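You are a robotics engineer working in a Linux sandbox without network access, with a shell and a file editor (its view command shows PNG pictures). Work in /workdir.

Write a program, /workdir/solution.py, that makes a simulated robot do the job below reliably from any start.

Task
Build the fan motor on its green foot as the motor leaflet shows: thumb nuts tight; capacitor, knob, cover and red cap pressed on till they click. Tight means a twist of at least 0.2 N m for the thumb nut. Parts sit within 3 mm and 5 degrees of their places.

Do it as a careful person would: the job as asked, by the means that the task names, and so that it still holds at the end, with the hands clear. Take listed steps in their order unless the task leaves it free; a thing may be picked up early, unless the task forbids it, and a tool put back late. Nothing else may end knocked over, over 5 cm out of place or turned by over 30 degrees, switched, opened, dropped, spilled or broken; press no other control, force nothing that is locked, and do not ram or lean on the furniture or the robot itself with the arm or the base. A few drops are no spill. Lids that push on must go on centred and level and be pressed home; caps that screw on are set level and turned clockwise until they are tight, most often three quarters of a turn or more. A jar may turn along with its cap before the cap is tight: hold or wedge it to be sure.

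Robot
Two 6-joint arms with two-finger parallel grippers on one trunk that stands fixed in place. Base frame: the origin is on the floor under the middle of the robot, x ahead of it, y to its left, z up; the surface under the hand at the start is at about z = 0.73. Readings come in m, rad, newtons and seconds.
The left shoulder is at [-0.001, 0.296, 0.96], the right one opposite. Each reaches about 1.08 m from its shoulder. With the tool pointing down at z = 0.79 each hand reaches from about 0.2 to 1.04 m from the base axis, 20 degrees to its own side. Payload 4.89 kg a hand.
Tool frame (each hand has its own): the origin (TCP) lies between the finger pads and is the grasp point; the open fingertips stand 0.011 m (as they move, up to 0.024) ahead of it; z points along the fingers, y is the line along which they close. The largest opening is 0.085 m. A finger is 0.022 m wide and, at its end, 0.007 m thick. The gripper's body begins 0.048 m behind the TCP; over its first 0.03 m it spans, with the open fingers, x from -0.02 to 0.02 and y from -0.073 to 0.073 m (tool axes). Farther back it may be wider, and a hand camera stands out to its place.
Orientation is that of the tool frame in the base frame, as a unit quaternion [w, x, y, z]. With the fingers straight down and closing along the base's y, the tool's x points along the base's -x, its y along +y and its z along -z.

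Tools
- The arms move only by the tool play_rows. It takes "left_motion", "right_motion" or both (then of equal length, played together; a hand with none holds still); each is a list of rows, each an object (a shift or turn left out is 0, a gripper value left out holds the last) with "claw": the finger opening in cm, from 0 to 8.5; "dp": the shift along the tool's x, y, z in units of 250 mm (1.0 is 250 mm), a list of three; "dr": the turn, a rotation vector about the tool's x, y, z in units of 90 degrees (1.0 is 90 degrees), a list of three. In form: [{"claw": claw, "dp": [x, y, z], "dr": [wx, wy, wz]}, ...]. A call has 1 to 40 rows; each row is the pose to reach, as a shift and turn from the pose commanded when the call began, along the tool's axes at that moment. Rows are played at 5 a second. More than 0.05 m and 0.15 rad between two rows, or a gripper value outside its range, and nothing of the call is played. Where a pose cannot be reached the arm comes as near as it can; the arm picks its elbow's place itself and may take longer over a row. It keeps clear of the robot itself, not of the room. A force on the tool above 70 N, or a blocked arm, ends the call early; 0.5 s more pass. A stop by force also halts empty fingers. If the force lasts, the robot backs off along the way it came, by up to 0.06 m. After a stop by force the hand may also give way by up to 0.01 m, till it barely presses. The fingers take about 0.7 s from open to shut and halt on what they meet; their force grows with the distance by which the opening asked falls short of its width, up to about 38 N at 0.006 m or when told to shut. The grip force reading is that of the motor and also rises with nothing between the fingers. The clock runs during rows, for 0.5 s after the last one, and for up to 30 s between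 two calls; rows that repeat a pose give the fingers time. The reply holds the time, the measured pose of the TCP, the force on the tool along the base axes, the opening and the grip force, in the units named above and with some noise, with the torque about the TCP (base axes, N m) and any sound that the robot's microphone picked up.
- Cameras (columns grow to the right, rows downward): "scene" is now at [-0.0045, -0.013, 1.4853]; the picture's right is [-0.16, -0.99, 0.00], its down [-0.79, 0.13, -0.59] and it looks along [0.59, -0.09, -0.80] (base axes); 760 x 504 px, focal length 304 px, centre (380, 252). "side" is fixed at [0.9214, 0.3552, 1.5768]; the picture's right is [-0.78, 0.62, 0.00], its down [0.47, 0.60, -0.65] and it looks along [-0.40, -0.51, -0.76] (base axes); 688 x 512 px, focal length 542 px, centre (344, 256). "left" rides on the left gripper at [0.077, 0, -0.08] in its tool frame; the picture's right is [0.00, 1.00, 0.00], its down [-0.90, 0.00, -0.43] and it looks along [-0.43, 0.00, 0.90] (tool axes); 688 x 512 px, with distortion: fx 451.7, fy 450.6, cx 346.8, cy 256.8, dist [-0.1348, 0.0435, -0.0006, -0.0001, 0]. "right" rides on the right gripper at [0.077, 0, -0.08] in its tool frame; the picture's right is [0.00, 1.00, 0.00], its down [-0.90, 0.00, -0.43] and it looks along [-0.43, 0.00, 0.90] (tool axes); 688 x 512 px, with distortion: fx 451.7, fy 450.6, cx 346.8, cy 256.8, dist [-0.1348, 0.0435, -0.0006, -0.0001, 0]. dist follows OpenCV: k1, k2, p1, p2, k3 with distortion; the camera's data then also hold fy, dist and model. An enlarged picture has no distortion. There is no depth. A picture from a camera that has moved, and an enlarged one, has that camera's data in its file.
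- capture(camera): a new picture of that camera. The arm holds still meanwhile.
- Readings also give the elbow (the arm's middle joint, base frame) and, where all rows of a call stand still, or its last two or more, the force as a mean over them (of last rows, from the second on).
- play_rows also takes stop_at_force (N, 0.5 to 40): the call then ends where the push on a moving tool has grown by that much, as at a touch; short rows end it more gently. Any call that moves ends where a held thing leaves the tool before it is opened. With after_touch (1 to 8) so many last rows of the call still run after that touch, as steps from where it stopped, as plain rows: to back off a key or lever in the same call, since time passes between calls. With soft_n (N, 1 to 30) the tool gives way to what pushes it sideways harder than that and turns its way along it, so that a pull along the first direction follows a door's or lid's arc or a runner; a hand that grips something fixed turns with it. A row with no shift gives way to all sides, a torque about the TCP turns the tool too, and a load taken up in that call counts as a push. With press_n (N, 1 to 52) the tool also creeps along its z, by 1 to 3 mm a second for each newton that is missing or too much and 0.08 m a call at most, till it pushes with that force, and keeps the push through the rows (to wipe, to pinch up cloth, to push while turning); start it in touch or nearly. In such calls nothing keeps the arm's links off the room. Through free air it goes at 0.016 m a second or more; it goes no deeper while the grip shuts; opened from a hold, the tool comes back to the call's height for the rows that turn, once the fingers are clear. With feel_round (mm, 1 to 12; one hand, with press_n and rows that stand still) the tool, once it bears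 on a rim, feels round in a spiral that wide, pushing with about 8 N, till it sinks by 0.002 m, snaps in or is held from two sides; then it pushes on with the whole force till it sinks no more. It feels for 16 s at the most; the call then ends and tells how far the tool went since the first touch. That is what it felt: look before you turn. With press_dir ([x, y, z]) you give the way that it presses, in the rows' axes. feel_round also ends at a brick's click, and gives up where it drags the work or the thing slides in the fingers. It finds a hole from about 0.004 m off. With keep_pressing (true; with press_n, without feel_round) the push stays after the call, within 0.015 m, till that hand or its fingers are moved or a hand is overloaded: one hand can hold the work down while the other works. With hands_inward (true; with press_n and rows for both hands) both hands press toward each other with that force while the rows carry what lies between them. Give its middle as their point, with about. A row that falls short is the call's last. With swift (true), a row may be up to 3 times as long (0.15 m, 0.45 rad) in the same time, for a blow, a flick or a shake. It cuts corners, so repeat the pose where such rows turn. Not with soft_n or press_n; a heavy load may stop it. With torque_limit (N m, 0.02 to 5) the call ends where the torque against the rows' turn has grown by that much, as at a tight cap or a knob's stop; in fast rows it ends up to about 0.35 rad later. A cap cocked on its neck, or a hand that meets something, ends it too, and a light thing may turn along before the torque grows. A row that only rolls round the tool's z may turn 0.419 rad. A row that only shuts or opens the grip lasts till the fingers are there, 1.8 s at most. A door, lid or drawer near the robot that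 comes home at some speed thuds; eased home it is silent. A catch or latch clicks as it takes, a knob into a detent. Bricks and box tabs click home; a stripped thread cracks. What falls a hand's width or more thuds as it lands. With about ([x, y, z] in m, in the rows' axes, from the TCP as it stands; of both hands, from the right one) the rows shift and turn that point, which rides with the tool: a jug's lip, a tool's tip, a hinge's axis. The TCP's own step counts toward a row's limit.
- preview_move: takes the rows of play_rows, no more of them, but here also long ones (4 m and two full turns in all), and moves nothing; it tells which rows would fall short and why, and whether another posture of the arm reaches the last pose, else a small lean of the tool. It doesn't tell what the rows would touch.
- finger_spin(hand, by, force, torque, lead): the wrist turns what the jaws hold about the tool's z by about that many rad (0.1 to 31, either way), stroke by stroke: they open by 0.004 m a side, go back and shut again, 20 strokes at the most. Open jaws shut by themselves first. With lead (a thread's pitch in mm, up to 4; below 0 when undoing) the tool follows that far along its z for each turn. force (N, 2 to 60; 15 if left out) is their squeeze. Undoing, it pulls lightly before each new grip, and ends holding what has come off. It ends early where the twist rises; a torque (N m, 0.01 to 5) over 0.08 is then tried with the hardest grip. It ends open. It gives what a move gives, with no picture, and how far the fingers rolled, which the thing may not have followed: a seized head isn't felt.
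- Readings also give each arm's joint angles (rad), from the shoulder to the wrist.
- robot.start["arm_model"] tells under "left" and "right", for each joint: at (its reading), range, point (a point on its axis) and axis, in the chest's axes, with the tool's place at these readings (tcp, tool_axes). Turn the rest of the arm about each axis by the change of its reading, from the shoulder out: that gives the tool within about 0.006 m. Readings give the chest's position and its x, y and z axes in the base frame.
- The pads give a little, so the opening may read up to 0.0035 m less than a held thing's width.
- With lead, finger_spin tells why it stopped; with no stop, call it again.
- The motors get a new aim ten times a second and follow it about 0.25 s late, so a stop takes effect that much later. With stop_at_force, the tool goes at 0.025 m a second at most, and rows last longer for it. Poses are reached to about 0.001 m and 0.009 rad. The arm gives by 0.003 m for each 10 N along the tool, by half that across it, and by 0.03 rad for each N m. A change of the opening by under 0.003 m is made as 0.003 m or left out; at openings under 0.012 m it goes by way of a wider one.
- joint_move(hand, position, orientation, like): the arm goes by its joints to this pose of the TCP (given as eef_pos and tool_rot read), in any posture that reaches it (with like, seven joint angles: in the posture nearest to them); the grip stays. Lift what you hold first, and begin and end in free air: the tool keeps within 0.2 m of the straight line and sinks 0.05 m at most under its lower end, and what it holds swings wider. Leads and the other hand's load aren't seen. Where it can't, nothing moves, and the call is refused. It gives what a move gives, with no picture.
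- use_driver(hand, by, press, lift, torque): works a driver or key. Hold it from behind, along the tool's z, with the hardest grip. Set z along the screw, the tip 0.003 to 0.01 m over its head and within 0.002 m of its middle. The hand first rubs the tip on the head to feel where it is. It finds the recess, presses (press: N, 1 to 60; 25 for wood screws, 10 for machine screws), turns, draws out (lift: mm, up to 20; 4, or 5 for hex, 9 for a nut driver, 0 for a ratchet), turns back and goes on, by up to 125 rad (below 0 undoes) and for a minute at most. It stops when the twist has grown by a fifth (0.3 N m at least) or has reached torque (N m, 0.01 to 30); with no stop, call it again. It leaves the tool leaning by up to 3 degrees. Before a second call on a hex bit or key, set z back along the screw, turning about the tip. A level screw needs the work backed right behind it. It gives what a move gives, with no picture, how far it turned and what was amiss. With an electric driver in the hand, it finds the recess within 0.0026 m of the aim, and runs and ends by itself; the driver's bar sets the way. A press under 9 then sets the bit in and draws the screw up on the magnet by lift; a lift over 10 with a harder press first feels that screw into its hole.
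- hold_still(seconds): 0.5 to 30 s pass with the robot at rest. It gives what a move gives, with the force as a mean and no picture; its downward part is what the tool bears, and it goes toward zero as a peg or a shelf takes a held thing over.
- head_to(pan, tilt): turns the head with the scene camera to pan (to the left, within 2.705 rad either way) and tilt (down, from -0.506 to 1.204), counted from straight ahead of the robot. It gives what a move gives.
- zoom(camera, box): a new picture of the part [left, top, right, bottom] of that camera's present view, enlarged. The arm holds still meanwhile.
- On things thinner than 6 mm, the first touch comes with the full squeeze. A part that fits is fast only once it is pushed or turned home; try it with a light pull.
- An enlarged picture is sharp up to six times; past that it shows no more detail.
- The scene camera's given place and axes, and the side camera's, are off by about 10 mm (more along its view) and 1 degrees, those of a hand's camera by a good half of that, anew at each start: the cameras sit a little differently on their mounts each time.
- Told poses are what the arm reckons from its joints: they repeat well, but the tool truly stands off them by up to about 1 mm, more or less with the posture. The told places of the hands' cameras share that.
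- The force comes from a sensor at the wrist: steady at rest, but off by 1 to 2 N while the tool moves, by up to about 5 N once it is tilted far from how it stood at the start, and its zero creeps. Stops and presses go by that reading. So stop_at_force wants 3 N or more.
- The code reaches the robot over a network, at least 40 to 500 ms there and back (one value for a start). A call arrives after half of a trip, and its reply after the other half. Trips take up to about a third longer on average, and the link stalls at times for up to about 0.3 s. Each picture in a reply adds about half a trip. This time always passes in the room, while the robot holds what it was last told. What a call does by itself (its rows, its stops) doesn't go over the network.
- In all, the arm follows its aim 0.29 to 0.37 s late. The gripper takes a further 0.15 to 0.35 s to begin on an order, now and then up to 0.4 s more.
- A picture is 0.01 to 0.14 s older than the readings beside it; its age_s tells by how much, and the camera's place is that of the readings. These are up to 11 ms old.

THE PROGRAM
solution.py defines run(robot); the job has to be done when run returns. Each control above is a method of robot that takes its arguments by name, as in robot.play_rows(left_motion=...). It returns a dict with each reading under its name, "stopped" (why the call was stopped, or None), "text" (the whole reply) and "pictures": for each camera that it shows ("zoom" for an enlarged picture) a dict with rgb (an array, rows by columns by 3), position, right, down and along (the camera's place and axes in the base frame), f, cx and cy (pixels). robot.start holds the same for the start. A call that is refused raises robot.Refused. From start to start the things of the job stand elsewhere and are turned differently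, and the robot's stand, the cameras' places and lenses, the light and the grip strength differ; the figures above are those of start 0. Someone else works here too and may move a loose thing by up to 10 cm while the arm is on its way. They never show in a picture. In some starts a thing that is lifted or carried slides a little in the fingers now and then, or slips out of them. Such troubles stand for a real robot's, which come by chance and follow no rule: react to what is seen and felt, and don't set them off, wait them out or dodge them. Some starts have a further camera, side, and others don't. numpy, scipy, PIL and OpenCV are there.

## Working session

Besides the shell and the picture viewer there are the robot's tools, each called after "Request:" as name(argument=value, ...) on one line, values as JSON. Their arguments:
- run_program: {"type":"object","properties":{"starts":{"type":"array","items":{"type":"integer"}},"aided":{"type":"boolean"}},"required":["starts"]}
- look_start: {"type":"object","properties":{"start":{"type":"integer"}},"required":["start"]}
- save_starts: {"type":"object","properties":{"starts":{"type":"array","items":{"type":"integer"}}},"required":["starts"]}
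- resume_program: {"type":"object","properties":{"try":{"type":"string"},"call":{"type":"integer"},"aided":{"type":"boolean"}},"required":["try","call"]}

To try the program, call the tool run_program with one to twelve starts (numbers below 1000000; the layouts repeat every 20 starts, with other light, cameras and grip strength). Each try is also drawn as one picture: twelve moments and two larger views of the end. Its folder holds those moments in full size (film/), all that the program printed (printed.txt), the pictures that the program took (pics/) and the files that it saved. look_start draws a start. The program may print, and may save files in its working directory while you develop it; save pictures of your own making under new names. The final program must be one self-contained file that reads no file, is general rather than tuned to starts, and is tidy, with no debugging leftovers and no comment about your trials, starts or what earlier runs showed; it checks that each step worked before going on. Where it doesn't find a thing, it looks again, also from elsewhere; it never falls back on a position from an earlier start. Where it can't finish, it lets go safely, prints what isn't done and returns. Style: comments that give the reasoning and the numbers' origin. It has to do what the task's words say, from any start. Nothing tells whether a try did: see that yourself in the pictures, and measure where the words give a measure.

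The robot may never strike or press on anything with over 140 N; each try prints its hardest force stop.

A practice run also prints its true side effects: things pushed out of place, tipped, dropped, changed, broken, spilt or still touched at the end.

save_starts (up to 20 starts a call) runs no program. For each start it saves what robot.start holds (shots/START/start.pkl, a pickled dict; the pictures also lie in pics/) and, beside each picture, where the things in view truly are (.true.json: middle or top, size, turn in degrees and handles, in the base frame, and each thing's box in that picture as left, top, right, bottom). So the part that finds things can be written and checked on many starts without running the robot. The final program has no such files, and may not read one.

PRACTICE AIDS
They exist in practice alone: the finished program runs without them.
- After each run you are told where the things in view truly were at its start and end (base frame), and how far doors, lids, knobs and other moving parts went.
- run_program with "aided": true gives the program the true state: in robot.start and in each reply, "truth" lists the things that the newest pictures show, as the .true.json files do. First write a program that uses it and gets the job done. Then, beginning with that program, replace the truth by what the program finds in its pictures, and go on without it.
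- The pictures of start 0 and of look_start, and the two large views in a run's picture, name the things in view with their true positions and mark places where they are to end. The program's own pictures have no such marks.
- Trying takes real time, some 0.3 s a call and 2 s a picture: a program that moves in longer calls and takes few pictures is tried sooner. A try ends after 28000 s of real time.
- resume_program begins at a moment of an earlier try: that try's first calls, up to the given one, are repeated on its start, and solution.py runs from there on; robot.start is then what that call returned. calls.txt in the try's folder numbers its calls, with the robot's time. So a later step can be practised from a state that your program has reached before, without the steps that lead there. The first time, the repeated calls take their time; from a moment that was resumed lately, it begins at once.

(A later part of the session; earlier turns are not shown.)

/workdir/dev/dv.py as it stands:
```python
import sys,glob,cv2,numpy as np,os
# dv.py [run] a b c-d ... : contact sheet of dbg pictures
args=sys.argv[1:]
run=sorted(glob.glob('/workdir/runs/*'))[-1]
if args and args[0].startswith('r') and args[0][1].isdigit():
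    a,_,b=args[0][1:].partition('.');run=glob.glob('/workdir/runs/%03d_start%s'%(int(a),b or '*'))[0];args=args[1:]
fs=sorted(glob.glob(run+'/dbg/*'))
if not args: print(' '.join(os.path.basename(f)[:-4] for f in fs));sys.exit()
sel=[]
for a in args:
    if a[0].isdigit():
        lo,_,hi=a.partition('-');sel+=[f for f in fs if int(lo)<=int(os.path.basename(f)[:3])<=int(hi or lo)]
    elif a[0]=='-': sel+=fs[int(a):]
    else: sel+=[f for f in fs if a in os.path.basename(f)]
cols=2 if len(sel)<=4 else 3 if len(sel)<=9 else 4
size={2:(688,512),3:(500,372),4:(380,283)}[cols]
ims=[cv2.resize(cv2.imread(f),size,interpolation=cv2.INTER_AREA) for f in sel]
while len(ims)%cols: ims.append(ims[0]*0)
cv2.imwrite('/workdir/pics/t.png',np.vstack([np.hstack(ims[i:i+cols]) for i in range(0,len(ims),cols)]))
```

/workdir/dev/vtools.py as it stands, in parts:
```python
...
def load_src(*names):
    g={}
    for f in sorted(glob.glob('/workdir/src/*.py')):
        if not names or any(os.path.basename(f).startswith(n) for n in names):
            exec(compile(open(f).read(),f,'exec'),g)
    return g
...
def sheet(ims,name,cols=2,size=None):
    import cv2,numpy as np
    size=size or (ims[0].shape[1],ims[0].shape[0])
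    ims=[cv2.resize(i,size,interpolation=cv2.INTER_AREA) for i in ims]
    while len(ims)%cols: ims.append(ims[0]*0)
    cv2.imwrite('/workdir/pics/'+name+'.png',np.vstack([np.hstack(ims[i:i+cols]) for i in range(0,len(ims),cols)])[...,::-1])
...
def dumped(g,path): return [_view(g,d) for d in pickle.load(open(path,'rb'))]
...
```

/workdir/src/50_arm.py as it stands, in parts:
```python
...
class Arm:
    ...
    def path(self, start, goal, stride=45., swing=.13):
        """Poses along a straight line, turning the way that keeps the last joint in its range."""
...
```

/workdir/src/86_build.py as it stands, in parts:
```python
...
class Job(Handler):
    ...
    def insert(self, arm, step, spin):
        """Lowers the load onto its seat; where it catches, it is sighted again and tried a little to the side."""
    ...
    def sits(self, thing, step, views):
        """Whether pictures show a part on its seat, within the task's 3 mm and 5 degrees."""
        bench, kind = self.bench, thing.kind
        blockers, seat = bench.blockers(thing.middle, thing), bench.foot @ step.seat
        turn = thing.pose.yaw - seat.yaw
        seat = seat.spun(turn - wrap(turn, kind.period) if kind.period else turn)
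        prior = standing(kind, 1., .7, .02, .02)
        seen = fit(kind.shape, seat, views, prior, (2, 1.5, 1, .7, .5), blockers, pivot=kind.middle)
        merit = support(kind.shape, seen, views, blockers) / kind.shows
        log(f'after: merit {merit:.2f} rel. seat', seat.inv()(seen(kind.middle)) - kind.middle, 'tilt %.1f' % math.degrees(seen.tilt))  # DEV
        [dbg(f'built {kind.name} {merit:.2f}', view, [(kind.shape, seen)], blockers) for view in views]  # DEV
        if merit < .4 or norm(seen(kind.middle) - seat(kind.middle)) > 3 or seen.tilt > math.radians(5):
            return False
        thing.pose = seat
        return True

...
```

Request:
run_program(starts=[7,8,10,11,14,15,16,17,18,19])

```text
start 7: the program ran to its end; ended at 1685 s after 1013 calls; force stops 0; side effects: none; picture: runs/022_start7/film.png
truly, at the start (base frame, m): black end shield middle [0.358, 0.045, 0.742], turned 52.0 degrees; ball bearing middle [0.345, -0.154, 0.735], turned -115.0 degrees; wound stator middle [0.346, 0.225, 0.751], turned -83.0 degrees; rotor middle [0.626, 0.057, 0.803], turned -97.0 degrees; shaft sleeve middle [0.699, -0.438, 0.735], turned 88.0 degrees; ball bearing middle [0.592, -0.188, 0.744], turned 107.0 degrees; silver end shield middle [0.459, 0.181, 0.751], turned 2.0 degrees; dust collar middle [0.47, -0.455, 0.734], turned 132.0 degrees; fan wheel middle [0.702, 0.173, 0.74], turned -86.0 degrees; terminal block middle [0.317, -0.077, 0.738], turned 18.0 degrees; thumb nut middle [0.331, -0.255, 0.737], turned 106.0 degrees; thumb nut middle [0.506, -0.335, 0.747], turned -98.0 degrees; thumb nut middle [0.413, -0.152, 0.737], turned 148.0 degrees; thumb nut middle [0.457, -0.353, 0.747], turned 74.0 degrees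; shaft cap middle [0.664, -0.173, 0.736], turned 173.0 degrees; capacitor middle [0.653, -0.066, 0.742], turned -77.0 degrees
truly, at the end (base frame, m): black end shield middle [0.51, -0.009, 0.768], turned 0.0 degrees; ball bearing middle [0.51, -0.009, 0.819], turned -139.0 degrees; wound stator middle [0.511, -0.009, 0.789], turned -180.0 degrees; rotor middle [0.51, -0.009, 0.814], turned -96.0 degrees; shaft sleeve middle [0.51, -0.009, 0.809], turned 148.0 degrees; ball bearing middle [0.51, -0.009, 0.766], turned -16.0 degrees; silver end shield middle [0.511, -0.01, 0.819], turned 0.0 degrees; dust collar middle [0.51, -0.009, 0.844], turned -168.0 degrees; fan wheel middle [0.507, -0.01, 0.858], turned -162.0 degrees; terminal block middle [0.485, -0.108, 0.754], turned 90.0 degrees; thumb nut middle [0.477, -0.043, 0.837], turned 154.0 degrees; thumb nut middle [0.477, 0.023, 0.837], turned -118.0 degrees; thumb nut middle [0.543, 0.023, 0.837], turned 112.0 degrees; thumb nut middle [0.543, -0.043, 0.837], turned 99.0 degrees; shaft cap middle [0.51, -0.009, 0.875], turned -173.0 degrees; capacitor middle [0.538, -0.084, 0.772], turned -136.0 degrees
Setback: the bearing was not as it had been seen.
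Setback: the knob is not in the fingers.
The fan motor is built.

start 8: the program ran to its end; ended at 1600 s after 938 calls; force stops 0; side effects: none; picture: runs/022_start8/film.png
truly, at the start (base frame, m): black end shield middle [0.272, 0.133, 0.742], turned -80.0 degrees; ball bearing middle [0.228, -0.315, 0.735], turned -157.0 degrees; wound stator middle [0.264, 0.274, 0.751], turned -84.0 degrees; rotor middle [0.594, 0.152, 0.751], turned 24.0 degrees; shaft sleeve middle [0.195, 0.044, 0.735], turned -11.0 degrees; ball bearing middle [0.355, -0.152, 0.745], turned -105.0 degrees; silver end shield middle [0.379, 0.259, 0.751], turned -101.0 degrees; dust collar middle [0.648, -0.208, 0.734], turned -59.0 degrees; fan wheel middle [0.51, 0.312, 0.74], turned -90.0 degrees; terminal block middle [0.396, -0.361, 0.738], turned 134.0 degrees; thumb nut middle [0.238, -0.025, 0.737], turned 92.0 degrees; thumb nut middle [0.226, -0.138, 0.737], turned 30.0 degrees; thumb nut middle [0.268, 0.044, 0.737], turned 127.0 degrees; thumb nut middle [0.539, 0.001, 0.737], turned -111.0 degrees; shaft cap middle [0.457, -0.1, 0.746], turned -156.0 degrees; capacitor middle [0.543, -0.28, 0.748], turned -117.0 degrees
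truly, at the end (base frame, m): black end shield middle [0.411, 0.09, 0.768], turned 180.0 degrees; ball bearing middle [0.411, 0.091, 0.819], turned -32.0 degrees; wound stator middle [0.411, 0.09, 0.789], turned 180.0 degrees; rotor middle [0.411, 0.091, 0.814], turned 58.0 degrees; shaft sleeve middle [0.411, 0.091, 0.809], turned -161.0 degrees; ball bearing middle [0.411, 0.091, 0.766], turned -90.0 degrees; silver end shield middle [0.411, 0.09, 0.819], turned -90.0 degrees; dust collar middle [0.411, 0.091, 0.844], turned -14.0 degrees; fan wheel middle [0.411, 0.088, 0.858], turned -91.0 degrees; terminal block middle [0.384, -0.007, 0.754], turned -90.0 degrees; thumb nut middle [0.377, 0.123, 0.837], turned 99.0 degrees; thumb nut middle [0.443, 0.057, 0.837], turned 23.0 degrees; thumb nut middle [0.443, 0.123, 0.837], turned 80.0 degrees; thumb nut middle [0.377, 0.057, 0.837], turned 75.0 degrees; shaft cap middle [0.411, 0.091, 0.875], turned -110.0 degrees; capacitor middle [0.438, 0.016, 0.772], turned 143.0 degrees
Setback: the thumb nut is not in the fingers.
Setback: the fingers met something on their way to the capacitor.
The fan motor is built.

start 10: the program ran to its end; ended at 1369 s after 747 calls; force stops 0; side effects: none; picture: runs/022_start10/film.png
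truly, at the start (base frame, m): black end shield middle [0.476, 0.187, 0.742], turned 33.0 degrees; ball bearing middle [0.734, 0.032, 0.735], turned -80.0 degrees; wound stator middle [0.453, 0.311, 0.751], turned -75.0 degrees; rotor middle [0.614, 0.197, 0.792], turned 104.0 degrees; shaft sleeve middle [0.79, -0.369, 0.735], turned 152.0 degrees; ball bearing middle [0.631, -0.314, 0.741], turned 175.0 degrees; silver end shield middle [0.587, 0.324, 0.751], turned -93.0 degrees; dust collar middle [0.492, 0.073, 0.734], turned -96.0 degrees; fan wheel middle [0.737, 0.324, 0.74], turned -87.0 degrees; terminal block middle [0.588, -0.391, 0.738], turned 54.0 degrees; thumb nut middle [0.41, -0.266, 0.737], turned -80.0 degrees; thumb nut middle [0.577, -0.222, 0.747], turned -159.0 degrees; thumb nut middle [0.694, -0.226, 0.747], turned 8.0 degrees; thumb nut middle [0.753, 0.123, 0.737], turned -134.0 degrees; shaft cap middle [0.443, -0.098, 0.736], turned 32.0 degrees; capacitor middle [0.454, -0.029, 0.742], turned -175.0 degrees
truly, at the end (base frame, m): black end shield middle [0.609, 0.09, 0.768], turned 0.0 degrees; ball bearing middle [0.609, 0.091, 0.766], turned -94.0 degrees; wound stator middle [0.609, 0.091, 0.789], turned -90.0 degrees; rotor middle [0.609, 0.091, 0.814], turned 104.0 degrees; shaft sleeve middle [0.609, 0.091, 0.809], turned 168.0 degrees; ball bearing middle [0.609, 0.091, 0.819], turned -69.0 degrees; silver end shield middle [0.61, 0.091, 0.819], turned -90.0 degrees; dust collar middle [0.492, 0.073, 0.734], turned -96.0 degrees; fan wheel middle [0.737, 0.324, 0.74], turned -87.0 degrees; terminal block middle [0.588, -0.391, 0.738], turned 54.0 degrees; thumb nut middle [0.643, 0.057, 0.837], turned -68.0 degrees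; thumb nut middle [0.577, 0.057, 0.837], turned -139.0 degrees; thumb nut middle [0.577, 0.123, 0.837], turned -51.0 degrees; thumb nut middle [0.643, 0.123, 0.837], turned -171.0 degrees; shaft cap middle [0.443, -0.098, 0.736], turned 32.0 degrees; capacitor middle [0.638, 0.016, 0.772], turned 134.0 degrees
Setback: the thumb nut was not as it had been seen.
Setback: the right arm was stopped on its way.
Setback: the right arm was stopped on its way.
Setback: the right arm was stopped on its way.
Setback: the right arm was stopped on its way.
Setback: the fingers met something on their way to the terminal block.
Stopped: the terminal block could not be built in. Not built in: terminal block, cover, collar, fan, red cap.

start 11: the program ran to its end; ended at 1818 s after 1055 calls; force stops 0; side effects: none; picture: runs/022_start11/film.png
truly, at the start (base frame, m): black end shield middle [0.392, 0.017, 0.742], turned -95.0 degrees; ball bearing middle [0.698, -0.046, 0.735], turned 95.0 degrees; wound stator middle [0.404, 0.157, 0.751], turned 164.0 degrees; rotor middle [0.777, 0.05, 0.751], turned 108.0 degrees; shaft sleeve middle [0.353, -0.309, 0.735], turned -68.0 degrees; ball bearing middle [0.383, -0.064, 0.735], turned -90.0 degrees; silver end shield middle [0.591, 0.161, 0.751], turned 3.0 degrees; dust collar middle [0.403, -0.266, 0.734], turned -23.0 degrees; fan wheel middle [0.722, 0.166, 0.74], turned 179.0 degrees; terminal block middle [0.499, -0.447, 0.748], turned -73.0 degrees; thumb nut middle [0.641, -0.27, 0.747], turned -101.0 degrees; thumb nut middle [0.66, -0.381, 0.747], turned -68.0 degrees; thumb nut middle [0.657, -0.165, 0.737], turned -95.0 degrees; thumb nut middle [0.608, -0.496, 0.737], turned -120.0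 degrees; shaft cap middle [0.717, -0.145, 0.736], turned -29.0 degrees; capacitor middle [0.676, -0.476, 0.742], turned 67.0 degrees
truly, at the end (base frame, m): black end shield middle [0.561, -0.06, 0.768], turned -90.0 degrees; ball bearing middle [0.56, -0.06, 0.766], turned 94.0 degrees; wound stator middle [0.561, -0.06, 0.789], turned 180.0 degrees; rotor middle [0.561, -0.06, 0.814], turned 23.0 degrees; shaft sleeve middle [0.561, -0.06, 0.809], turned -54.0 degrees; ball bearing middle [0.561, -0.06, 0.819], turned -75.0 degrees; silver end shield middle [0.561, -0.06, 0.819], turned 0.0 degrees; dust collar middle [0.561, -0.06, 0.844], turned -47.0 degrees; fan wheel middle [0.559, -0.057, 0.858], turned 125.0 degrees; terminal block middle [0.534, -0.158, 0.754], turned 90.0 degrees; thumb nut middle [0.527, -0.093, 0.837], turned -139.0 degrees; thumb nut middle [0.527, -0.027, 0.837], turned -92.0 degrees; thumb nut middle [0.593, -0.027, 0.837], turned -132.0 degrees; thumb nut middle [0.593, -0.093, 0.837], turned -82.0 degrees; shaft cap middle [0.561, -0.06, 0.875], turned -14.0 degrees; capacitor middle [0.588, -0.134, 0.774], turned 112.0 degrees
Setback: the stator is not in the fingers.
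Setback: the stator was not as it had been seen.
Setback: the thumb nut is not in the fingers.
Setback: the thumb nut is not in the fingers.
Setback: the fingers met something on their way to the capacitor.
The fan motor is built.

start 14: the program ran to its end; ended at 1546 s after 879 calls; force stops 0; side effects: none; picture: runs/022_start14/film.png
truly, at the start (base frame, m): black end shield middle [0.364, 0.129, 0.742], turned -129.0 degrees; ball bearing middle [0.443, -0.052, 0.745], turned -78.0 degrees; wound stator middle [0.366, 0.382, 0.751], turned 92.0 degrees; rotor middle [0.326, 0.256, 0.792], turned 170.0 degrees; shaft sleeve middle [0.38, -0.284, 0.735], turned 96.0 degrees; ball bearing middle [0.747, -0.264, 0.735], turned -27.0 degrees; silver end shield middle [0.496, 0.339, 0.751], turned -40.0 degrees; dust collar middle [0.377, -0.218, 0.744], turned 60.0 degrees; fan wheel middle [0.744, 0.381, 0.74], turned -14.0 degrees; terminal block middle [0.592, -0.267, 0.738], turned 173.0 degrees; thumb nut middle [0.335, -0.116, 0.737], turned 39.0 degrees; thumb nut middle [0.517, -0.296, 0.737], turned -28.0 degrees; thumb nut middle [0.31, -0.175, 0.737], turned 177.0 degrees; thumb nut middle [0.656, 0.076, 0.737], turned -55.0 degrees; shaft cap middle [0.335, -0.054, 0.736], turned 167.0 degrees; capacitor middle [0.389, -0.009, 0.743], turned 39.0 degrees
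truly, at the end (base frame, m): black end shield middle [0.511, 0.14, 0.768], turned 180.0 degrees; ball bearing middle [0.511, 0.14, 0.766], turned -138.0 degrees; wound stator middle [0.51, 0.141, 0.789], turned 0.0 degrees; rotor middle [0.511, 0.14, 0.814], turned 155.0 degrees; shaft sleeve middle [0.511, 0.14, 0.809], turned 141.0 degrees; ball bearing middle [0.511, 0.14, 0.819], turned 18.0 degrees; silver end shield middle [0.511, 0.14, 0.819], turned -90.0 degrees; dust collar middle [0.374, -0.214, 0.744], turned 59.0 degrees; fan wheel middle [0.744, 0.381, 0.74], turned -14.0 degrees; terminal block middle [0.592, -0.267, 0.738], turned 173.0 degrees; thumb nut middle [0.477, 0.107, 0.837], turned 66.0 degrees; thumb nut middle [0.543, 0.107, 0.837], turned -39.0 degrees; thumb nut middle [0.477, 0.173, 0.837], turned -176.0 degrees; thumb nut middle [0.543, 0.173, 0.837], turned -92.0 degrees; shaft cap middle [0.335, -0.054, 0.736], turned 167.0 degrees; capacitor middle [0.538, 0.243, 0.743], turned -91.0 degrees
Setback: the fingers met something on their way to the capacitor.
Setback: the capacitor was not as it had been seen.
Setback: the fingers met something on their way to the capacitor.
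Setback: the fingers met something on their way to the capacitor.
Setback: no way was found to take the capacitor.
Stopped: the capacitor could not be built in. Not built in: capacitor, terminal block, cover, collar, fan, red cap.

start 15: the program ran to its end; ended at 1231 s after 703 calls; force stops 0; side effects: none; picture: runs/022_start15/film.png
truly, at the start (base frame, m): black end shield middle [0.378, 0.119, 0.742], turned 90.0 degrees; ball bearing middle [0.314, -0.004, 0.735], turned -124.0 degrees; wound stator middle [0.357, 0.247, 0.751], turned -102.0 degrees; rotor middle [0.653, 0.101, 0.792], turned -68.0 degrees; shaft sleeve middle [0.328, -0.332, 0.735], turned -147.0 degrees; ball bearing middle [0.661, -0.014, 0.735], turned 153.0 degrees; silver end shield middle [0.466, 0.253, 0.751], turned -95.0 degrees; dust collar middle [0.602, 0.011, 0.734], turned -128.0 degrees; fan wheel middle [0.61, 0.262, 0.74], turned -90.0 degrees; terminal block middle [0.311, -0.133, 0.738], turned -81.0 degrees; thumb nut middle [0.667, -0.192, 0.737], turned 43.0 degrees; thumb nut middle [0.37, -0.001, 0.737], turned -99.0 degrees; thumb nut middle [0.573, -0.352, 0.747], turned 9.0 degrees; thumb nut middle [0.335, -0.2, 0.737], turned 16.0 degrees; shaft cap middle [0.503, -0.301, 0.746], turned 16.0 degrees; capacitor middle [0.664, -0.144, 0.742], turned -174.0 degrees
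truly, at the end (base frame, m): black end shield middle [0.51, 0.04, 0.768], turned 0.0 degrees; ball bearing middle [0.51, 0.04, 0.819], turned -109.0 degrees; wound stator middle [0.51, 0.04, 0.789], turned -180.0 degrees; rotor middle [0.511, 0.04, 0.814], turned -68.0 degrees; shaft sleeve middle [0.511, 0.04, 0.809], turned -117.0 degrees; ball bearing middle [0.511, 0.04, 0.766], turned 139.0 degrees; silver end shield middle [0.51, 0.041, 0.819], turned -90.0 degrees; dust collar middle [0.511, 0.04, 0.844], turned 127.0 degrees; fan wheel middle [0.511, 0.037, 0.858], turned -90.0 degrees; terminal block middle [0.484, -0.058, 0.754], turned 90.0 degrees; thumb nut middle [0.477, 0.007, 0.837], turned -32.0 degrees; thumb nut middle [0.543, 0.073, 0.837], turned -110.0 degrees; thumb nut middle [0.543, 0.007, 0.837], turned 17.0 degrees; thumb nut middle [0.477, 0.073, 0.837], turned 10.0 degrees; shaft cap middle [0.511, 0.04, 0.875], turned 47.0 degrees; capacitor middle [0.538, -0.034, 0.774], turned 135.0 degrees
The fan motor is built.

start 16: the program ran to its end; ended at 1159 s after 741 calls; force stops 0; side effects: none; picture: runs/022_start16/film.png
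truly, at the start (base frame, m): black end shield middle [0.353, -0.092, 0.742], turned 25.0 degrees; ball bearing middle [0.719, -0.505, 0.735], turned -123.0 degrees; wound stator middle [0.38, 0.139, 0.751], turned -88.0 degrees; rotor middle [0.471, 0.047, 0.792], turned 150.0 degrees; shaft sleeve middle [0.337, -0.333, 0.735], turned 40.0 degrees; ball bearing middle [0.636, -0.103, 0.735], turned -2.0 degrees; silver end shield middle [0.481, 0.137, 0.751], turned -88.0 degrees; dust collar middle [0.329, -0.285, 0.734], turned -172.0 degrees; fan wheel middle [0.63, 0.174, 0.74], turned 11.0 degrees; terminal block middle [0.583, -0.371, 0.748], turned -77.0 degrees; thumb nut middle [0.59, -0.272, 0.747], turned -55.0 degrees; thumb nut middle [0.395, -0.187, 0.737], turned -126.0 degrees; thumb nut middle [0.618, -0.008, 0.737], turned 95.0 degrees; thumb nut middle [0.492, -0.547, 0.737], turned 176.0 degrees; shaft cap middle [0.665, -0.261, 0.736], turned -65.0 degrees; capacitor middle [0.705, -0.367, 0.742], turned -161.0 degrees
truly, at the end (base frame, m): black end shield middle [0.51, -0.06, 0.768], turned 90.0 degrees; ball bearing middle [0.511, -0.06, 0.819], turned -79.0 degrees; wound stator middle [0.511, -0.06, 0.789], turned -90.0 degrees; rotor middle [0.511, -0.06, 0.814], turned 150.0 degrees; shaft sleeve middle [0.511, -0.06, 0.809], turned 85.0 degrees; ball bearing middle [0.51, -0.06, 0.766], turned 13.0 degrees; silver end shield middle [0.51, -0.06, 0.819], turned -90.0 degrees; dust collar middle [0.511, -0.059, 0.844], turned -141.0 degrees; fan wheel middle [0.514, -0.061, 0.858], turned -18.0 degrees; terminal block middle [0.484, -0.157, 0.754], turned 90.0 degrees; thumb nut middle [0.477, -0.027, 0.837], turned -107.0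 degrees; thumb nut middle [0.477, -0.093, 0.837], turned -97.0 degrees; thumb nut middle [0.543, -0.027, 0.837], turned -4.0 degrees; thumb nut middle [0.543, -0.093, 0.837], turned -174.0 degrees; shaft cap middle [0.511, -0.06, 0.875], turned -35.0 degrees; capacitor middle [0.538, -0.134, 0.772], turned -136.0 degrees
Setback: the fan is not in the fingers.
The fan motor is built.

start 17: the program ran to its end; ended at 1685 s after 1027 calls; force stops 0; side effects: none; picture: runs/022_start17/film.png
truly, at the start (base frame, m): black end shield middle [0.423, 0.17, 0.742], turned 63.0 degrees; ball bearing middle [0.446, -0.022, 0.735], turned -10.0 degrees; wound stator middle [0.39, 0.31, 0.751], turned 177.0 degrees; rotor middle [0.592, 0.203, 0.792], turned 31.0 degrees; shaft sleeve middle [0.691, -0.219, 0.735], turned -74.0 degrees; ball bearing middle [0.687, -0.024, 0.735], turned -65.0 degrees; silver end shield middle [0.495, 0.304, 0.751], turned -85.0 degrees; dust collar middle [0.657, 0.058, 0.734], turned -124.0 degrees; fan wheel middle [0.625, 0.322, 0.74], turned -85.0 degrees; terminal block middle [0.4, -0.187, 0.738], turned -123.0 degrees; thumb nut middle [0.461, -0.211, 0.747], turned 90.0 degrees; thumb nut middle [0.395, 0.068, 0.737], turned 109.0 degrees; thumb nut middle [0.761, -0.329, 0.737], turned 131.0 degrees; thumb nut middle [0.555, -0.213, 0.747], turned 141.0 degrees; shaft cap middle [0.511, -0.378, 0.736], turned 33.0 degrees; capacitor middle [0.543, -0.333, 0.742], turned -88.0 degrees
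truly, at the end (base frame, m): black end shield middle [0.561, 0.091, 0.768], turned 0.0 degrees; ball bearing middle [0.561, 0.09, 0.766], turned -24.0 degrees; wound stator middle [0.561, 0.09, 0.789], turned 90.0 degrees; rotor middle [0.561, 0.09, 0.814], turned 31.0 degrees; shaft sleeve middle [0.561, 0.09, 0.809], turned -39.0 degrees; ball bearing middle [0.561, 0.09, 0.819], turned -50.0 degrees; silver end shield middle [0.561, 0.09, 0.819], turned -90.0 degrees; dust collar middle [0.561, 0.09, 0.844], turned 131.0 degrees; fan wheel middle [0.561, 0.087, 0.858], turned -91.0 degrees; terminal block middle [0.534, -0.008, 0.754], turned -90.0 degrees; thumb nut middle [0.527, 0.123, 0.837], turned 94.0 degrees; thumb nut middle [0.593, 0.123, 0.837], turned 39.0 degrees; thumb nut middle [0.593, 0.057, 0.837], turned 94.0 degrees; thumb nut middle [0.527, 0.057, 0.837], turned 176.0 degrees; shaft cap middle [0.561, 0.09, 0.875], turned 79.0 degrees; capacitor middle [0.588, 0.016, 0.772], turned -122.0 degrees
Setback: the fingers met something on their way to the sleeve.
Setback: the fingers met something on their way to the sleeve.
Setback: the silver end shield was not as it had been seen.
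Setback: the fingers met something on their way to the capacitor.
The fan motor is built.

start 18: the program ran to its end; ended at 1154 s after 805 calls; force stops 0; side effects: none; picture: runs/022_start18/film.png
truly, at the start (base frame, m): black end shield middle [0.367, 0.17, 0.742], turned 109.0 degrees; ball bearing middle [0.67, -0.026, 0.735], turned -87.0 degrees; wound stator middle [0.399, 0.339, 0.751], turned -113.0 degrees; rotor middle [0.587, 0.196, 0.792], turned -21.0 degrees; shaft sleeve middle [0.431, 0.032, 0.735], turned -162.0 degrees; ball bearing middle [0.514, 0.187, 0.735], turned 8.0 degrees; silver end shield middle [0.535, 0.311, 0.751], turned 91.0 degrees; dust collar middle [0.702, 0.074, 0.734], turned 108.0 degrees; fan wheel middle [0.678, 0.362, 0.74], turned -106.0 degrees; terminal block middle [0.508, -0.275, 0.748], turned -66.0 degrees; thumb nut middle [0.576, -0.238, 0.747], turned 143.0 degrees; thumb nut middle [0.417, -0.012, 0.737], turned 73.0 degrees; thumb nut middle [0.708, -0.104, 0.737], turned 143.0 degrees; thumb nut middle [0.373, -0.157, 0.737], turned 111.0 degrees; shaft cap middle [0.38, -0.092, 0.736], turned 49.0 degrees; capacitor middle [0.525, -0.34, 0.742], turned 94.0 degrees
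truly, at the end (base frame, m): black end shield middle [0.56, 0.091, 0.768], turned 90.0 degrees; ball bearing middle [0.56, 0.09, 0.819], turned -83.0 degrees; wound stator middle [0.56, 0.091, 0.789], turned 180.0 degrees; rotor middle [0.56, 0.09, 0.814], turned -36.0 degrees; ball bearing middle [0.56, 0.091, 0.766], turned -21.0 degrees; silver end shield middle [0.559, 0.09, 0.819], turned 90.0 degrees; dust collar middle [0.56, 0.091, 0.844], turned 123.0 degrees; fan wheel middle [0.56, 0.087, 0.858], turned -90.0 degrees; terminal block middle [0.533, -0.007, 0.754], turned 90.0 degrees; thumb nut middle [0.593, 0.057, 0.837], turned 25.0 degrees; thumb nut middle [0.593, 0.123, 0.837], turned 46.0 degrees; thumb nut middle [0.527, 0.057, 0.837], turned 141.0 degrees; thumb nut middle [0.527, 0.123, 0.837], turned 100.0 degrees; shaft cap middle [0.56, 0.09, 0.875], turned 79.0 degrees; capacitor middle [0.588, 0.016, 0.772], turned 135.0 degrees; terminal cover middle [0.534, -0.008, 0.757], turned -90.0 degrees
Setback: the bearing was not as it had been seen.
Setback: the fingers met something on their way to the capacitor.
The fan motor is built.

start 19: the program ran to its end; ended at 2069 s after 1384 calls; force stops 0; side effects: none; picture: runs/022_start19/film.png
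truly, at the start (base frame, m): black end shield middle [0.277, -0.165, 0.742], turned 175.0 degrees; ball bearing middle [0.288, -0.448, 0.735], turned 174.0 degrees; wound stator middle [0.341, -0.036, 0.751], turned 78.0 degrees; rotor middle [0.603, -0.012, 0.792], turned 27.0 degrees; shaft sleeve middle [0.565, -0.471, 0.735], turned 149.0 degrees; ball bearing middle [0.631, -0.458, 0.735], turned -33.0 degrees; silver end shield middle [0.431, 0.135, 0.751], turned 179.0 degrees; dust collar middle [0.25, -0.268, 0.734], turned 177.0 degrees; fan wheel middle [0.569, 0.176, 0.74], turned -17.0 degrees; terminal block middle [0.348, -0.252, 0.748], turned 147.0 degrees; thumb nut middle [0.297, -0.333, 0.737], turned 175.0 degrees; thumb nut middle [0.421, -0.526, 0.737], turned 168.0 degrees; thumb nut middle [0.619, -0.094, 0.737], turned -133.0 degrees; thumb nut middle [0.368, -0.44, 0.747], turned 94.0 degrees; shaft cap middle [0.426, -0.429, 0.746], turned 47.0 degrees; capacitor middle [0.389, -0.313, 0.752], turned -41.0 degrees
truly, at the end (base frame, m): black end shield middle [0.46, -0.06, 0.768], turned -90.0 degrees; ball bearing middle [0.46, -0.06, 0.766], turned -110.0 degrees; wound stator middle [0.46, -0.06, 0.789], turned 0.0 degrees; rotor middle [0.46, -0.06, 0.814], turned 27.0 degrees; shaft sleeve middle [0.46, -0.06, 0.809], turned -120.0 degrees; ball bearing middle [0.459, -0.06, 0.819], turned 12.0 degrees; silver end shield middle [0.459, -0.06, 0.819], turned 180.0 degrees; dust collar middle [0.46, -0.06, 0.844], turned -165.0 degrees; fan wheel middle [0.463, -0.061, 0.858], turned -17.0 degrees; terminal block middle [0.433, -0.158, 0.754], turned -90.0 degrees; thumb nut middle [0.493, -0.093, 0.837], turned -108.0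 degrees; thumb nut middle [0.427, -0.027, 0.837], turned 156.0 degrees; thumb nut middle [0.493, -0.027, 0.837], turned -177.0 degrees; thumb nut middle [0.427, -0.093, 0.837], turned 138.0 degrees; shaft cap middle [0.46, -0.06, 0.875], turned 90.0 degrees; capacitor middle [0.488, -0.134, 0.772], turned 111.0 degrees
Setback: the silver end shield was not as it had been seen.
Setback: the left arm has no way to where it is needed.
Setback: the knob was not as it had been seen.
Setback: the fingers met something on their way to the capacitor.
Setback: the terminal block was not as it had been seen.
Setback: the collar is not in the fingers.
Setback: the collar is not in the fingers.
Setback: the collar is not in the fingers.
Setback: the red cap was not as it had been seen.
The fan motor is built.
```

```bash
cd /workdir; LG=1 W=215 dev/lg 22.10 "== state 13" 24 | grep -v "zoom" | sed 's/ tq=\[[^]]*\]//; s/the force on the tool changed.*/force/'; grep -h "AIM off" runs/022_*/log.txt | awk 'NR%6==0' | head -12; grep -c "AIM off" runs/022_*/log.txt | tr '\n' ' '; echo; dev/lg 22.14 "== state 12" 60 | cut -c1-170
```

```text
== state 13 after call 690 t=1262.7 real 2461 cpu 115 237 179
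PLAN build terminal block right lean -0 width 18.1 cost 0.00 tip 8.0 crowd 3.57 0.61
    take [ 588.48 -390.84  762.4 ] lean [-0.  0.] yaw 54.4 
    put [583.75  -8.23 778.74] lean [-0.  0.] yaw 90.0
AIM off right [ 0.28  0.76 -1.13] [-8.16  7.13 -0.32]
#694 [2465s +2.5] play_rows {} R n=18 claw=2.81 t=1269.2 p=[ 587.2 -390.1  846.9] f=[0.5, 1.0, 0.5] w=28.3 g=0.1
#695 [2467s +2.0] play_rows {'stop_at_force': 6.0} R n=3 claw=-1.00 t=1271.6 p=[ 586.7 -389.7  819.6] f=[-2.7, 2.1, 0.7] w=28.1 g=0.2
       stopped in row 2 (right hand): force
#696 [2469s +1.3] play_rows {} R n=3 claw=-1.00 t=1273.2 p=[ 587.5 -390.8  840.3] f=[-0.6, 1.0, 0.7] w=28.3 g=0.1
SETBACK the right arm was stopped on its way
PLAN build terminal block right lean -0 width 18.1 cost 0.00 tip 8.0 crowd 3.57 0.61
    take [ 588.48 -390.84  762.4 ] lean [-0.  0.] yaw -125.6 
    put [583.75  -8.23 778.74] lean [-0.  0.] yaw 90.0
#700 [2473s +3.6] play_rows {} R n=25 claw=2.81 t=1280.6 p=[ 587.2 -390.6  848. ] f=[0.4, 0.3, 0.7] w=28.3 g=0.1
#701 [2474s +1.1] play_rows {} R n=5 claw=2.81 t=1282.7 p=[ 587.2 -390.6  848.5] f=[-0.6, 0.6, 1.0] w=28.3 g=0.0
#702 [2476s +1.7] play_rows {'stop_at_force': 6.0} R n=3 claw=-1.00 t=1285.2 p=[ 586.4 -390.2  821.4] f=[-2.1, 2.1, 0.7] w=28.1 g=0.0
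       stopped in row 2 (right hand): force
#703 [2477s +1.2] play_rows {} R n=3 claw=-1.00 t=1286.8 p=[ 587.6 -390.5  841.5] f=[-0.8, 0.2, 0.1] w=28.3 g=0.0
SETBACK the right arm was stopped on its way
PLAN build terminal block right lean -0 width 18.1 cost 0.00 tip 8.0 crowd 3.57 0.61
    take [ 588.48 -390.84  762.4 ] lean [-0.  0.] yaw 54.4 
    put [583.75  -8.23 778.74] lean [-0.  0.] yaw 90.0
#707 [2482s +3.9] play_rows {} R n=25 claw=2.81 t=1294.2 p=[ 587.7 -390.3  847.7] f=[-0.9, 0.4, 0.6] w=28.3 g=0.1
#708 [2483s +1.2] play_rows {} R n=5 claw=2.81 t=1296.3 p=[ 587.7 -390.4  847.7] f=[-0.1, 0.6, 0.2] w=28.3 g=0.0
AIM off right [-1.78 -0.38 -0.22] [ -1.17 -10.71  -0.63]
AIM off left [-0.87 -1.32  0.6 ] [ -1.15   0.51 -21.15]
AIM off left [ 0.29 -0.08 -1.72] [ 6.32 -7.32 -5.49]
AIM off right [ 0.19 -0.22 -0.14] [ -2.94   1.3  -20.66]
AIM off left [ 1.66  1.29 -1.37] [-1.66 -4.23  5.7 ]
AIM off left [ 0.03 -0.1   0.01] [ 5.33 -0.98 -8.6 ]
AIM off left [-1.36 -0.83 -0.01] [  -4.67    2.99 -116.93]
AIM off left [ 1.02 -0.15  2.11] [-1.28 -0.63 -5.66]
AIM off left [5.09 0.73 0.71] [ 2.  4. -8.]
AIM off left [-0.68 -0.03 -0.06] [-2.66  3.04  9.98]
AIM off right [-1.19 -0.85  1.86] [-1.52  8.87  2.54]
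AIM off right [-0.66  1.36  2.43] [-6. -6. -2.]
runs/022_start10/log.txt:14 runs/022_start11/log.txt:14 runs/022_start14/log.txt:9 runs/022_start15/log.txt:15 runs/022_start16/log.txt:12 runs/022_start17/log.txt:20 runs/022_start18/log.txt:14 runs/022_start19/log.txt:24 runs/022_start7/log.txt:22 runs/022_start8/log.txt:22 
== state 12 after call 690 t=1215.7 real 2962 cpu 85 235 157
PLAN build capacitor right lean -56 width 25.1 cost 1.13 tip 40.3 crowd 1.10 0.00
    take [406.68 -31.04 757.77] lean [26.42 21.16] yaw -51.3 
    put [527.69  55.18 800.57] lean [ 39.49 -39.92] yaw 44.7
hover: merit 1.02 colour 1.00 flip [133, 80] moved [-0.17  0.32  0.08] [372.85  11.3  742.63] lean [70.3  56.25] yaw 128.7
blocked [ 3.62 -4.02  7.24]
dump 2 round
examine capacitor 4 [389.15  -9.08 742.62] [(500, 1.07, '[389.19  -9.15 742.8 ]', 90), (500, 1.07, '[389.19  -9.15 742.8 ]', 90), (500, 1.07, '[389.19  -9.15 742.8 ]', 90
SETBACK the fingers met something on their way to the capacitor
PLAN stage capacitor right lean 90 width 52.2 cost 0.80 tip 26.1 crowd 0.61 0.00
    take [389.19  -9.15 758.37] lean [-0. -0.] yaw 38.6 
    put [440.   270.   758.37] lean [-0. -0.] yaw 38.6
hover: merit 1.03 colour 0.94 flip [129] moved [-0.14 -0.08  0.11] [372.75  11.17 742.66] lean [70.29 56.2 ] yaw 128.6
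at grasp: err [-0.03 -0.15  0.77]
in hand: merit 1.09 [1.09 0.96 0.96 0.95 0.96 0.28] shift [0.13 0.   0.07] turn [ 0.03 -0.    0.69]
dump 3 round
examine capacitor 4 [439.7  270.42 742.79] [(446, 1.05, '[438.01 268.31 742.82]', 90), (446, 1.05, '[438.01 268.31 742.82]', 90), (445, 1.05, '[438.01 268.31 742.82]', 90
PLAN stage capacitor left lean -90 width 25.1 cost 1.57 tip 29.0 crowd 0.00 0.00
    take [439.81 266.03 755.8 ] lean [-0. -0.] yaw -51.7 
    put [651.45 107.49 755.8 ] lean [-0.  0.] yaw -60.0
hover: merit 0.01 colour 0.17 flip [-38] moved [-0.08 -0.05  0.  ] [421.75 288.73 742.55] lean [70.   56.57] yaw 128.9
AIM off left [ 0.35 -0.39  0.22] [-3.66  2.1   9.23]
dump 4 round
examine capacitor 4 [438.01 268.31 742.55] [(-17, 0.01, '[457.38 273.66 801.66]', 156), (-17, 0.01, '[460.96 289.96 788.77]', 85), (-18, 0.01, '[454.04 246.9  772.36]', 1
AIM off left [ 0.03 -0.1   0.01] [ 5.33 -0.98 -8.6 ]
dump 5 round
dump 6 round
examine capacitor 4 [538.44 242.54 742.93] [(377, 0.93, '[538.13 242.82 742.4 ]', 90), (377, 0.93, '[538.13 242.83 742.4 ]', 90), (377, 0.93, '[538.13 242.83 742.4 ]', 90
SETBACK the capacitor was not as it had been seen
PLAN build capacitor left lean -56 width 25.1 cost 0.98 tip 33.3 crowd 0.92 0.03
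    take [558.87 242.28 757.77] lean [ 0.88 33.84] yaw -1.5 
    put [525.29  58.34 793.57] lean [ 27.81 -48.78] yaw 29.7
hover: merit 1.08 colour 1.00 flip [111] moved [0.44 0.02 0.09] [512.48 243.52 742.64] lean [ 1.7 90. ] yaw 178.9
blocked [17.97  0.43 27.57]
dump 7 round
examine capacitor 4 [538.57 243.02 742.63] [(442, 1.01, '[538.1  242.58 742.3 ]', 90), (442, 1.01, '[538.1  242.58 742.3 ]', 90), (442, 1.01, '[538.1  242.58 742.3 ]', 90
SETBACK the fingers met something on their way to the capacitor
PLAN stage capacitor left lean 90 width 52.2 cost 0.50 tip 26.1 crowd 1.41 0.02
    take [538.21 246.97 754.59] lean [-20.05   0.5 ] yaw 88.6 
    put [382.1  176.14 754.59] lean [17.61  9.59] yaw -61.4
hover: merit 1.03 colour 0.98 flip [124] moved [-0.1   0.28  0.11] [511.91 243.51 742.66] lean [ 1.82 89.98] yaw 178.8
blocked [ 0.4  10.69 27.3 ]
dump 8 round
examine capacitor 4 [538.   242.98 742.66] [(425, 0.98, '[538.29 242.4  742.36]', 90), (425, 0.98, '[538.29 242.4  742.36]', 90), (425, 0.98, '[538.29 242.4  742.36]', 90
SETBACK the fingers met something on their way to the capacitor
AIM off left [-0.79  0.52  0.1 ] [-5.24 -4.65  7.19]
dump 9 round
examine capacitor 4 [538.29 242.4  742.55] [(358, 0.91, '[538.12 242.67 742.26]', 90), (352, 0.9, '[538.06 242.65 742.18]', 89), (352, 0.9, '[538.1  242.56 742.06]', 89)]
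SETBACK no way was found to take the capacitor
```

```bash
cd /workdir && for s in 11 15; do LG=1 W=215 dev/lg 22.$s "== state 12" 400 | awk '/== state 13/{exit} 1' | grep -v "zoom" | sed 's/ tq=\[[^]]*\]//; s/the force on the tool changed.*/force/' | tail -17; done; grep -h "^after" runs/02[12]_*/log.txt | wc -l; for d in runs/02[12]_*; do awk '/== state 12/{s=1} /== state 13/{s=0} s&&/^(pressed|after)/' $d/log.txt | sed 's/clicks//; s/height//; s/rel. seat//;s/\[ *\([-0-9.]*\) *\([-0-9.]*\) *\([-0-9.]*\) *\]/f\3/' | tr '\n' '|' | tr -s ' '; echo; done
```

```text
#932 [2911s +2.2] play_rows {} R n=3 claw=-1.00 t=1627.7 p=[449.3  18.2 779.3] f=[-3.8, 2.7, -0.7] w=24.3 g=35.8
#934 [2919s +7.8] play_rows {} R n=19 claw=-1.00 t=1632.7 p=[ 583.  -142.7  905.7] f=[0.2, -0.8, -1.8] w=24.3 g=35.7
#935 [2930s +10.6] play_rows {'stop_at_force': 6.0} R n=3 claw=-1.00 t=1637.4 p=[ 581.5 -144.   817.3] f=[0.2, -0.8, -1.1] w=24.3 g=36.4
in hand: merit 0.96 [0.96 0.83 0.83 0.82 0.66 0.84] shift [-0.31  0.02  0.1 ] turn [-0.02 -0.49  0.08]
foot: support 0.55 shift [ 0.01 -0.35 -0.05] now [560.43 -59.72 730.37] lean [ 0. -0.] yaw 0.1
#938 [2942s +6.6] play_rows {} R n=2 claw=-1.00 t=1640.2 p=[ 582.5 -143.4  808.2] f=[0.5, 0.3, -1.3] w=24.3 g=35.5
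#939 [2948s +5.7] play_rows {'stop_at_force': 6.0} R n=2 claw=-1.00 t=1641.7 p=[ 582.3 -143.7  802.9] f=[-0.6, -0.6, -0.2] w=24.3 g=35.1
       stopped in row 1 (right hand): force
down [0. 0.]: height 10.02 off [-0.31  0.32] force [-0.6 -0.6 -0.2]
#940 [2955s +7.0] play_rows {'stop_at_force': 12} R n=2 claw=-1.00 t=1643.2 p=[ 582.2 -143.8  794. ] f=[0.7, -0.1, -10.5] w=24.3 g=35.6
       heard: snap | stopped in row 2 (right hand): force
pressed 12: height 1.11 clicks 2 [  0.7  -0.1 -10.5]
#941 [2961s +6.3] play_rows {'stop_at_force': 15} R n=2 claw=-1.00 t=1644.8 p=[ 582.  -144.1  794.3] f=[-3.5, -2.8, 7.0] w=24.3 g=35.8
pressed 15: height 1.52 clicks 2 [-3.5 -2.8  7. ]
#942 [2968s +7.0] play_rows {} R n=2 claw=3.11 t=1646.7 p=[ 582.  -144.1  794.3] f=[0.4, -0.6, -1.5] w=31.2 g=0.0
#943 [2972s +3.2] play_rows {} R n=9 claw=-1.00 t=1649.5 p=[ 582.3 -144.2  894.1] f=[-0.3, -0.3, -1.8] w=31.2 g=0.0
after: merit 1.13 rel. seat [ 0.12 -0.18  1.05] tilt 0.5
#566 [2193s +1.6] play_rows {} R n=3 claw=-1.00 t=1014.5 p=[ 662.2 -121.5  780.1] f=[0.2, -0.1, 1.4] w=24.8 g=32.8
#568 [2198s +4.8] play_rows {} R n=18 claw=-1.00 t=1019.4 p=[527.9 -42.3 906.4] f=[-0.1, -0.6, -0.1] w=24.8 g=33.1
#569 [2205s +6.8] play_rows {'stop_at_force': 6.0} R n=3 claw=-1.00 t=1024.2 p=[528.5 -42.4 817.8] f=[-1.1, -0.4, -0.1] w=24.8 g=32.9
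in hand: merit 0.94 [0.94 0.78 0.78 0.85 0.77 0.71] shift [-0.31  0.06  0.44] turn [-0.06 -0.52  0.25]
foot: support 0.55 shift [ 0.65 -0.16 -0.39] now [510.04  40.53 730.37] lean [-0. -0.] yaw -0.0
#572 [2218s +6.8] play_rows {} R n=2 claw=-1.00 t=1026.7 p=[529.4 -42.1 809.3] f=[-0.9, -0.4, -0.6] w=24.8 g=32.6
#573 [2224s +5.9] play_rows {'stop_at_force': 6.0} R n=2 claw=-1.00 t=1028.2 p=[529.4 -42.6 803.2] f=[-1.3, -0.8, 0.3] w=24.8 g=33.3
       stopped in row 1 (right hand): force
down [0. 0.]: height 9.26 off [-0.04 -0.17] force [-1.3 -0.8  0.3]
#574 [2231s +7.0] play_rows {'stop_at_force': 12} R n=2 claw=-1.00 t=1029.8 p=[529.4 -42.6 794.4] f=[-0.5, 0.0, -9.7] w=24.8 g=32.7
       heard: snap | stopped in row 2 (right hand): force
pressed 12: height 0.49 clicks 1 [-0.5  0.  -9.7]
#575 [2237s +6.3] play_rows {'stop_at_force': 15} R n=2 claw=-1.00 t=1031.4 p=[528.9 -42.7 795.4] f=[-5.5, -3.3, 7.7] w=24.8 g=33.1
pressed 15: height 1.60 clicks 1 [-5.5 -3.3  7.7]
#576 [2245s +8.1] play_rows {} R n=2 claw=3.11 t=1034.0 p=[528.9 -42.7 795.5] f=[-1.3, -0.4, -0.2] w=31.7 g=0.1
#577 [2248s +2.4] play_rows {} R n=9 claw=-1.00 t=1036.8 p=[529.1 -42.7 893.8] f=[-1.4, -0.2, -0.2] w=31.7 g=0.0
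after: merit 1.10 rel. seat [-0.06  0.03  1.47] tilt 0.1
297
pressed 12: 2.42 1 f-6.2|pressed 20: -0.49 2 f13.7|pressed 15: -0.52 2 f0.|after: merit 1.15 f0.03 tilt 0.9|
pressed 12: 3.27 1 f-2.2|pressed 20: -0.70 2 f13.9|pressed 15: -0.94 2 f26.|after: merit 1.14 f-0.34 tilt 0.2|

pressed 12: 3.37 0 f-3.1|pressed 20: -0.24 1 f15.6|pressed 15: -0.57 1 f28.2|after: merit 1.12 f-0.03 tilt 0.8|
pressed 12: 3.33 1 f-1.2|pressed 20: -0.51 2 f0.8|pressed 15: -0.55 2 f1.9|after: merit 1.14 f-0.37 tilt 0.7|
pressed 12: 2.42 1 f-7.2|pressed 15: 1.34 1 f11.1|after: merit 1.08 f0.25 tilt 0.7|
pressed 12: 3.65 0 f-0.1|pressed 20: -0.16 1 f1.4|pressed 15: -0.15 1 f15.1|after: merit 1.14 f-0.42 tilt 0.8|


pressed 12: 4.72 0 f-2.5|pressed 20: 0.85 1 f0.4|pressed 15: 0.86 1 f0.5|after: merit 1.14 f0.36 tilt 0.4|
pressed 12: 3.60 1 f-0.3|pressed 20: -0.28 2 f15.5|after: merit 1.14 f-0.18 tilt 0.5|
pressed 12: 1.11 2 f-10.5|pressed 15: 1.52 2 f7.|after: merit 1.13 f1.05 tilt 0.5|

pressed 12: 0.49 1 f-9.7|pressed 15: 1.60 1 f7.7|after: merit 1.10 f1.47 tilt 0.1|
pressed 12: 2.34 0 f-11.2|pressed 20: 0.16 1 f-0.8|pressed 15: 0.27 1 f-1.4|after: merit 1.11 f0.18 tilt 0.7|
pressed 12: 1.03 1 f-10.|pressed 20: 0.28 2 f7.3|pressed 15: -1.03 2 f21.7|after: merit 1.07 f-0.23 tilt 0.7|
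pressed 12: 3.58 1 f-1.9|pressed 20: -0.10 2 f16.3|after: merit 1.11 f-0.14 tilt 1.1|
pressed 12: 1.52 1 f-7.9|pressed 20: 0.10 2 f10.6|pressed 15: 0.14 2 f-0.8|after: merit 1.06 f-0.4 tilt 0.2|
pressed 12: 1.95 1 f-7.9|pressed 15: -0.07 1 f12.5|after: merit 1.10 f0.18 tilt 0.4|
pressed 12: 1.55 0 f-8.2|pressed 20: -0.30 1 f13.|after: merit 1.12 f-0.09 tilt 0.7|
```

```bash
cd /workdir && dev/lg 22.10 "== state 13" 60 | tail -12 | cut -c1-170;  python dev/dv.py r22.14 | tr ' ' '\n' | tail -36 | awk 'NR%4==1' | tr '\n' ' '; python dev/dv.py r22.10 | tr ' ' '\n' | tail -6 | tr '\n' ' '; ls runs/022_start14/views runs/022_start10/views
```

```text
PLAN build terminal block right lean -0 width 18.1 cost 0.00 tip 8.0 crowd 3.57 0.61
    take [ 588.48 -390.84  762.4 ] lean [-0.  0.] yaw -125.6 
    put [583.75  -8.23 778.74] lean [-0.  0.] yaw 90.0
SETBACK the right arm was stopped on its way
PLAN stage terminal block right lean 46 width 18.1 cost 0.80 tip 9.5 crowd 0.56 0.00
    take [ 597.92 -377.67  756.42] lean [-37.27  26.68] yaw 54.4 
    put [465.97 168.1  756.42] lean [-22.92 -39.7 ] yaw 150.0
hover: merit 1.26 colour 1.00 flip [149, 82] moved [-0.03 -0.02  0.  ] [ 588.45 -390.86  729.82] lean [ 0. -0.] yaw 54.1
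blocked [ 8.   11.87 12.91]
dump 7 round
examine terminal block 4 [ 588.45 -390.86  737.48] [(532, 1.16, '[ 588.62 -390.93  737.85]', 0), (532, 1.16, '[ 588.62 -390.93  737.85]', 0), (532, 1.16, '[ 588.62 -390.9
SETBACK the fingers met something on their way to the terminal block
054_stud 058_foot_0.52 062_examine_capacitor_1.07 066_held_capacitor_1.09 070_examine_capacitor_1.05 074_examine_capacitor_0.93 078_examine_capacitor_1.01 082_examine_capacitor_0.98 086_examine_capacitor_0.91 076_built_capacitor_1.14 077_hover_terminal_block_1.26 078_examine_terminal_block_1.16 079_examine_terminal_block_1.16 080_examine_terminal_block_1.16 081_examine_terminal_block_1.16 runs/022_start10/views:
1_survey.pkl
2_round.pkl
3_round.pkl
4_round.pkl
5_round.pkl
6_round.pkl
7_round.pkl

runs/022_start14/views:
1_survey.pkl
2_round.pkl
3_round.pkl
4_round.pkl
5_round.pkl
6_round.pkl
7_round.pkl
8_round.pkl
9_round.pkl
```

```bash
cd /workdir && cat > dev/t27.py <<'E'
import sys;sys.path.insert(0,'dev')
from vtools import *
G=load_src('1','2','3','4','5','6');globals().update(G)
ims=[]
for d,n in (('022_start10',7),('022_start14',2),('022_start14',7)):
    V=dumped(G,f'runs/{d}/views/{n}_round.pkl');ims+=[v.rgb for v in V[:4]]
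sheet(ims,'t',4,(380,283))
E
python dev/t27.py
```

```text
(no output)
```

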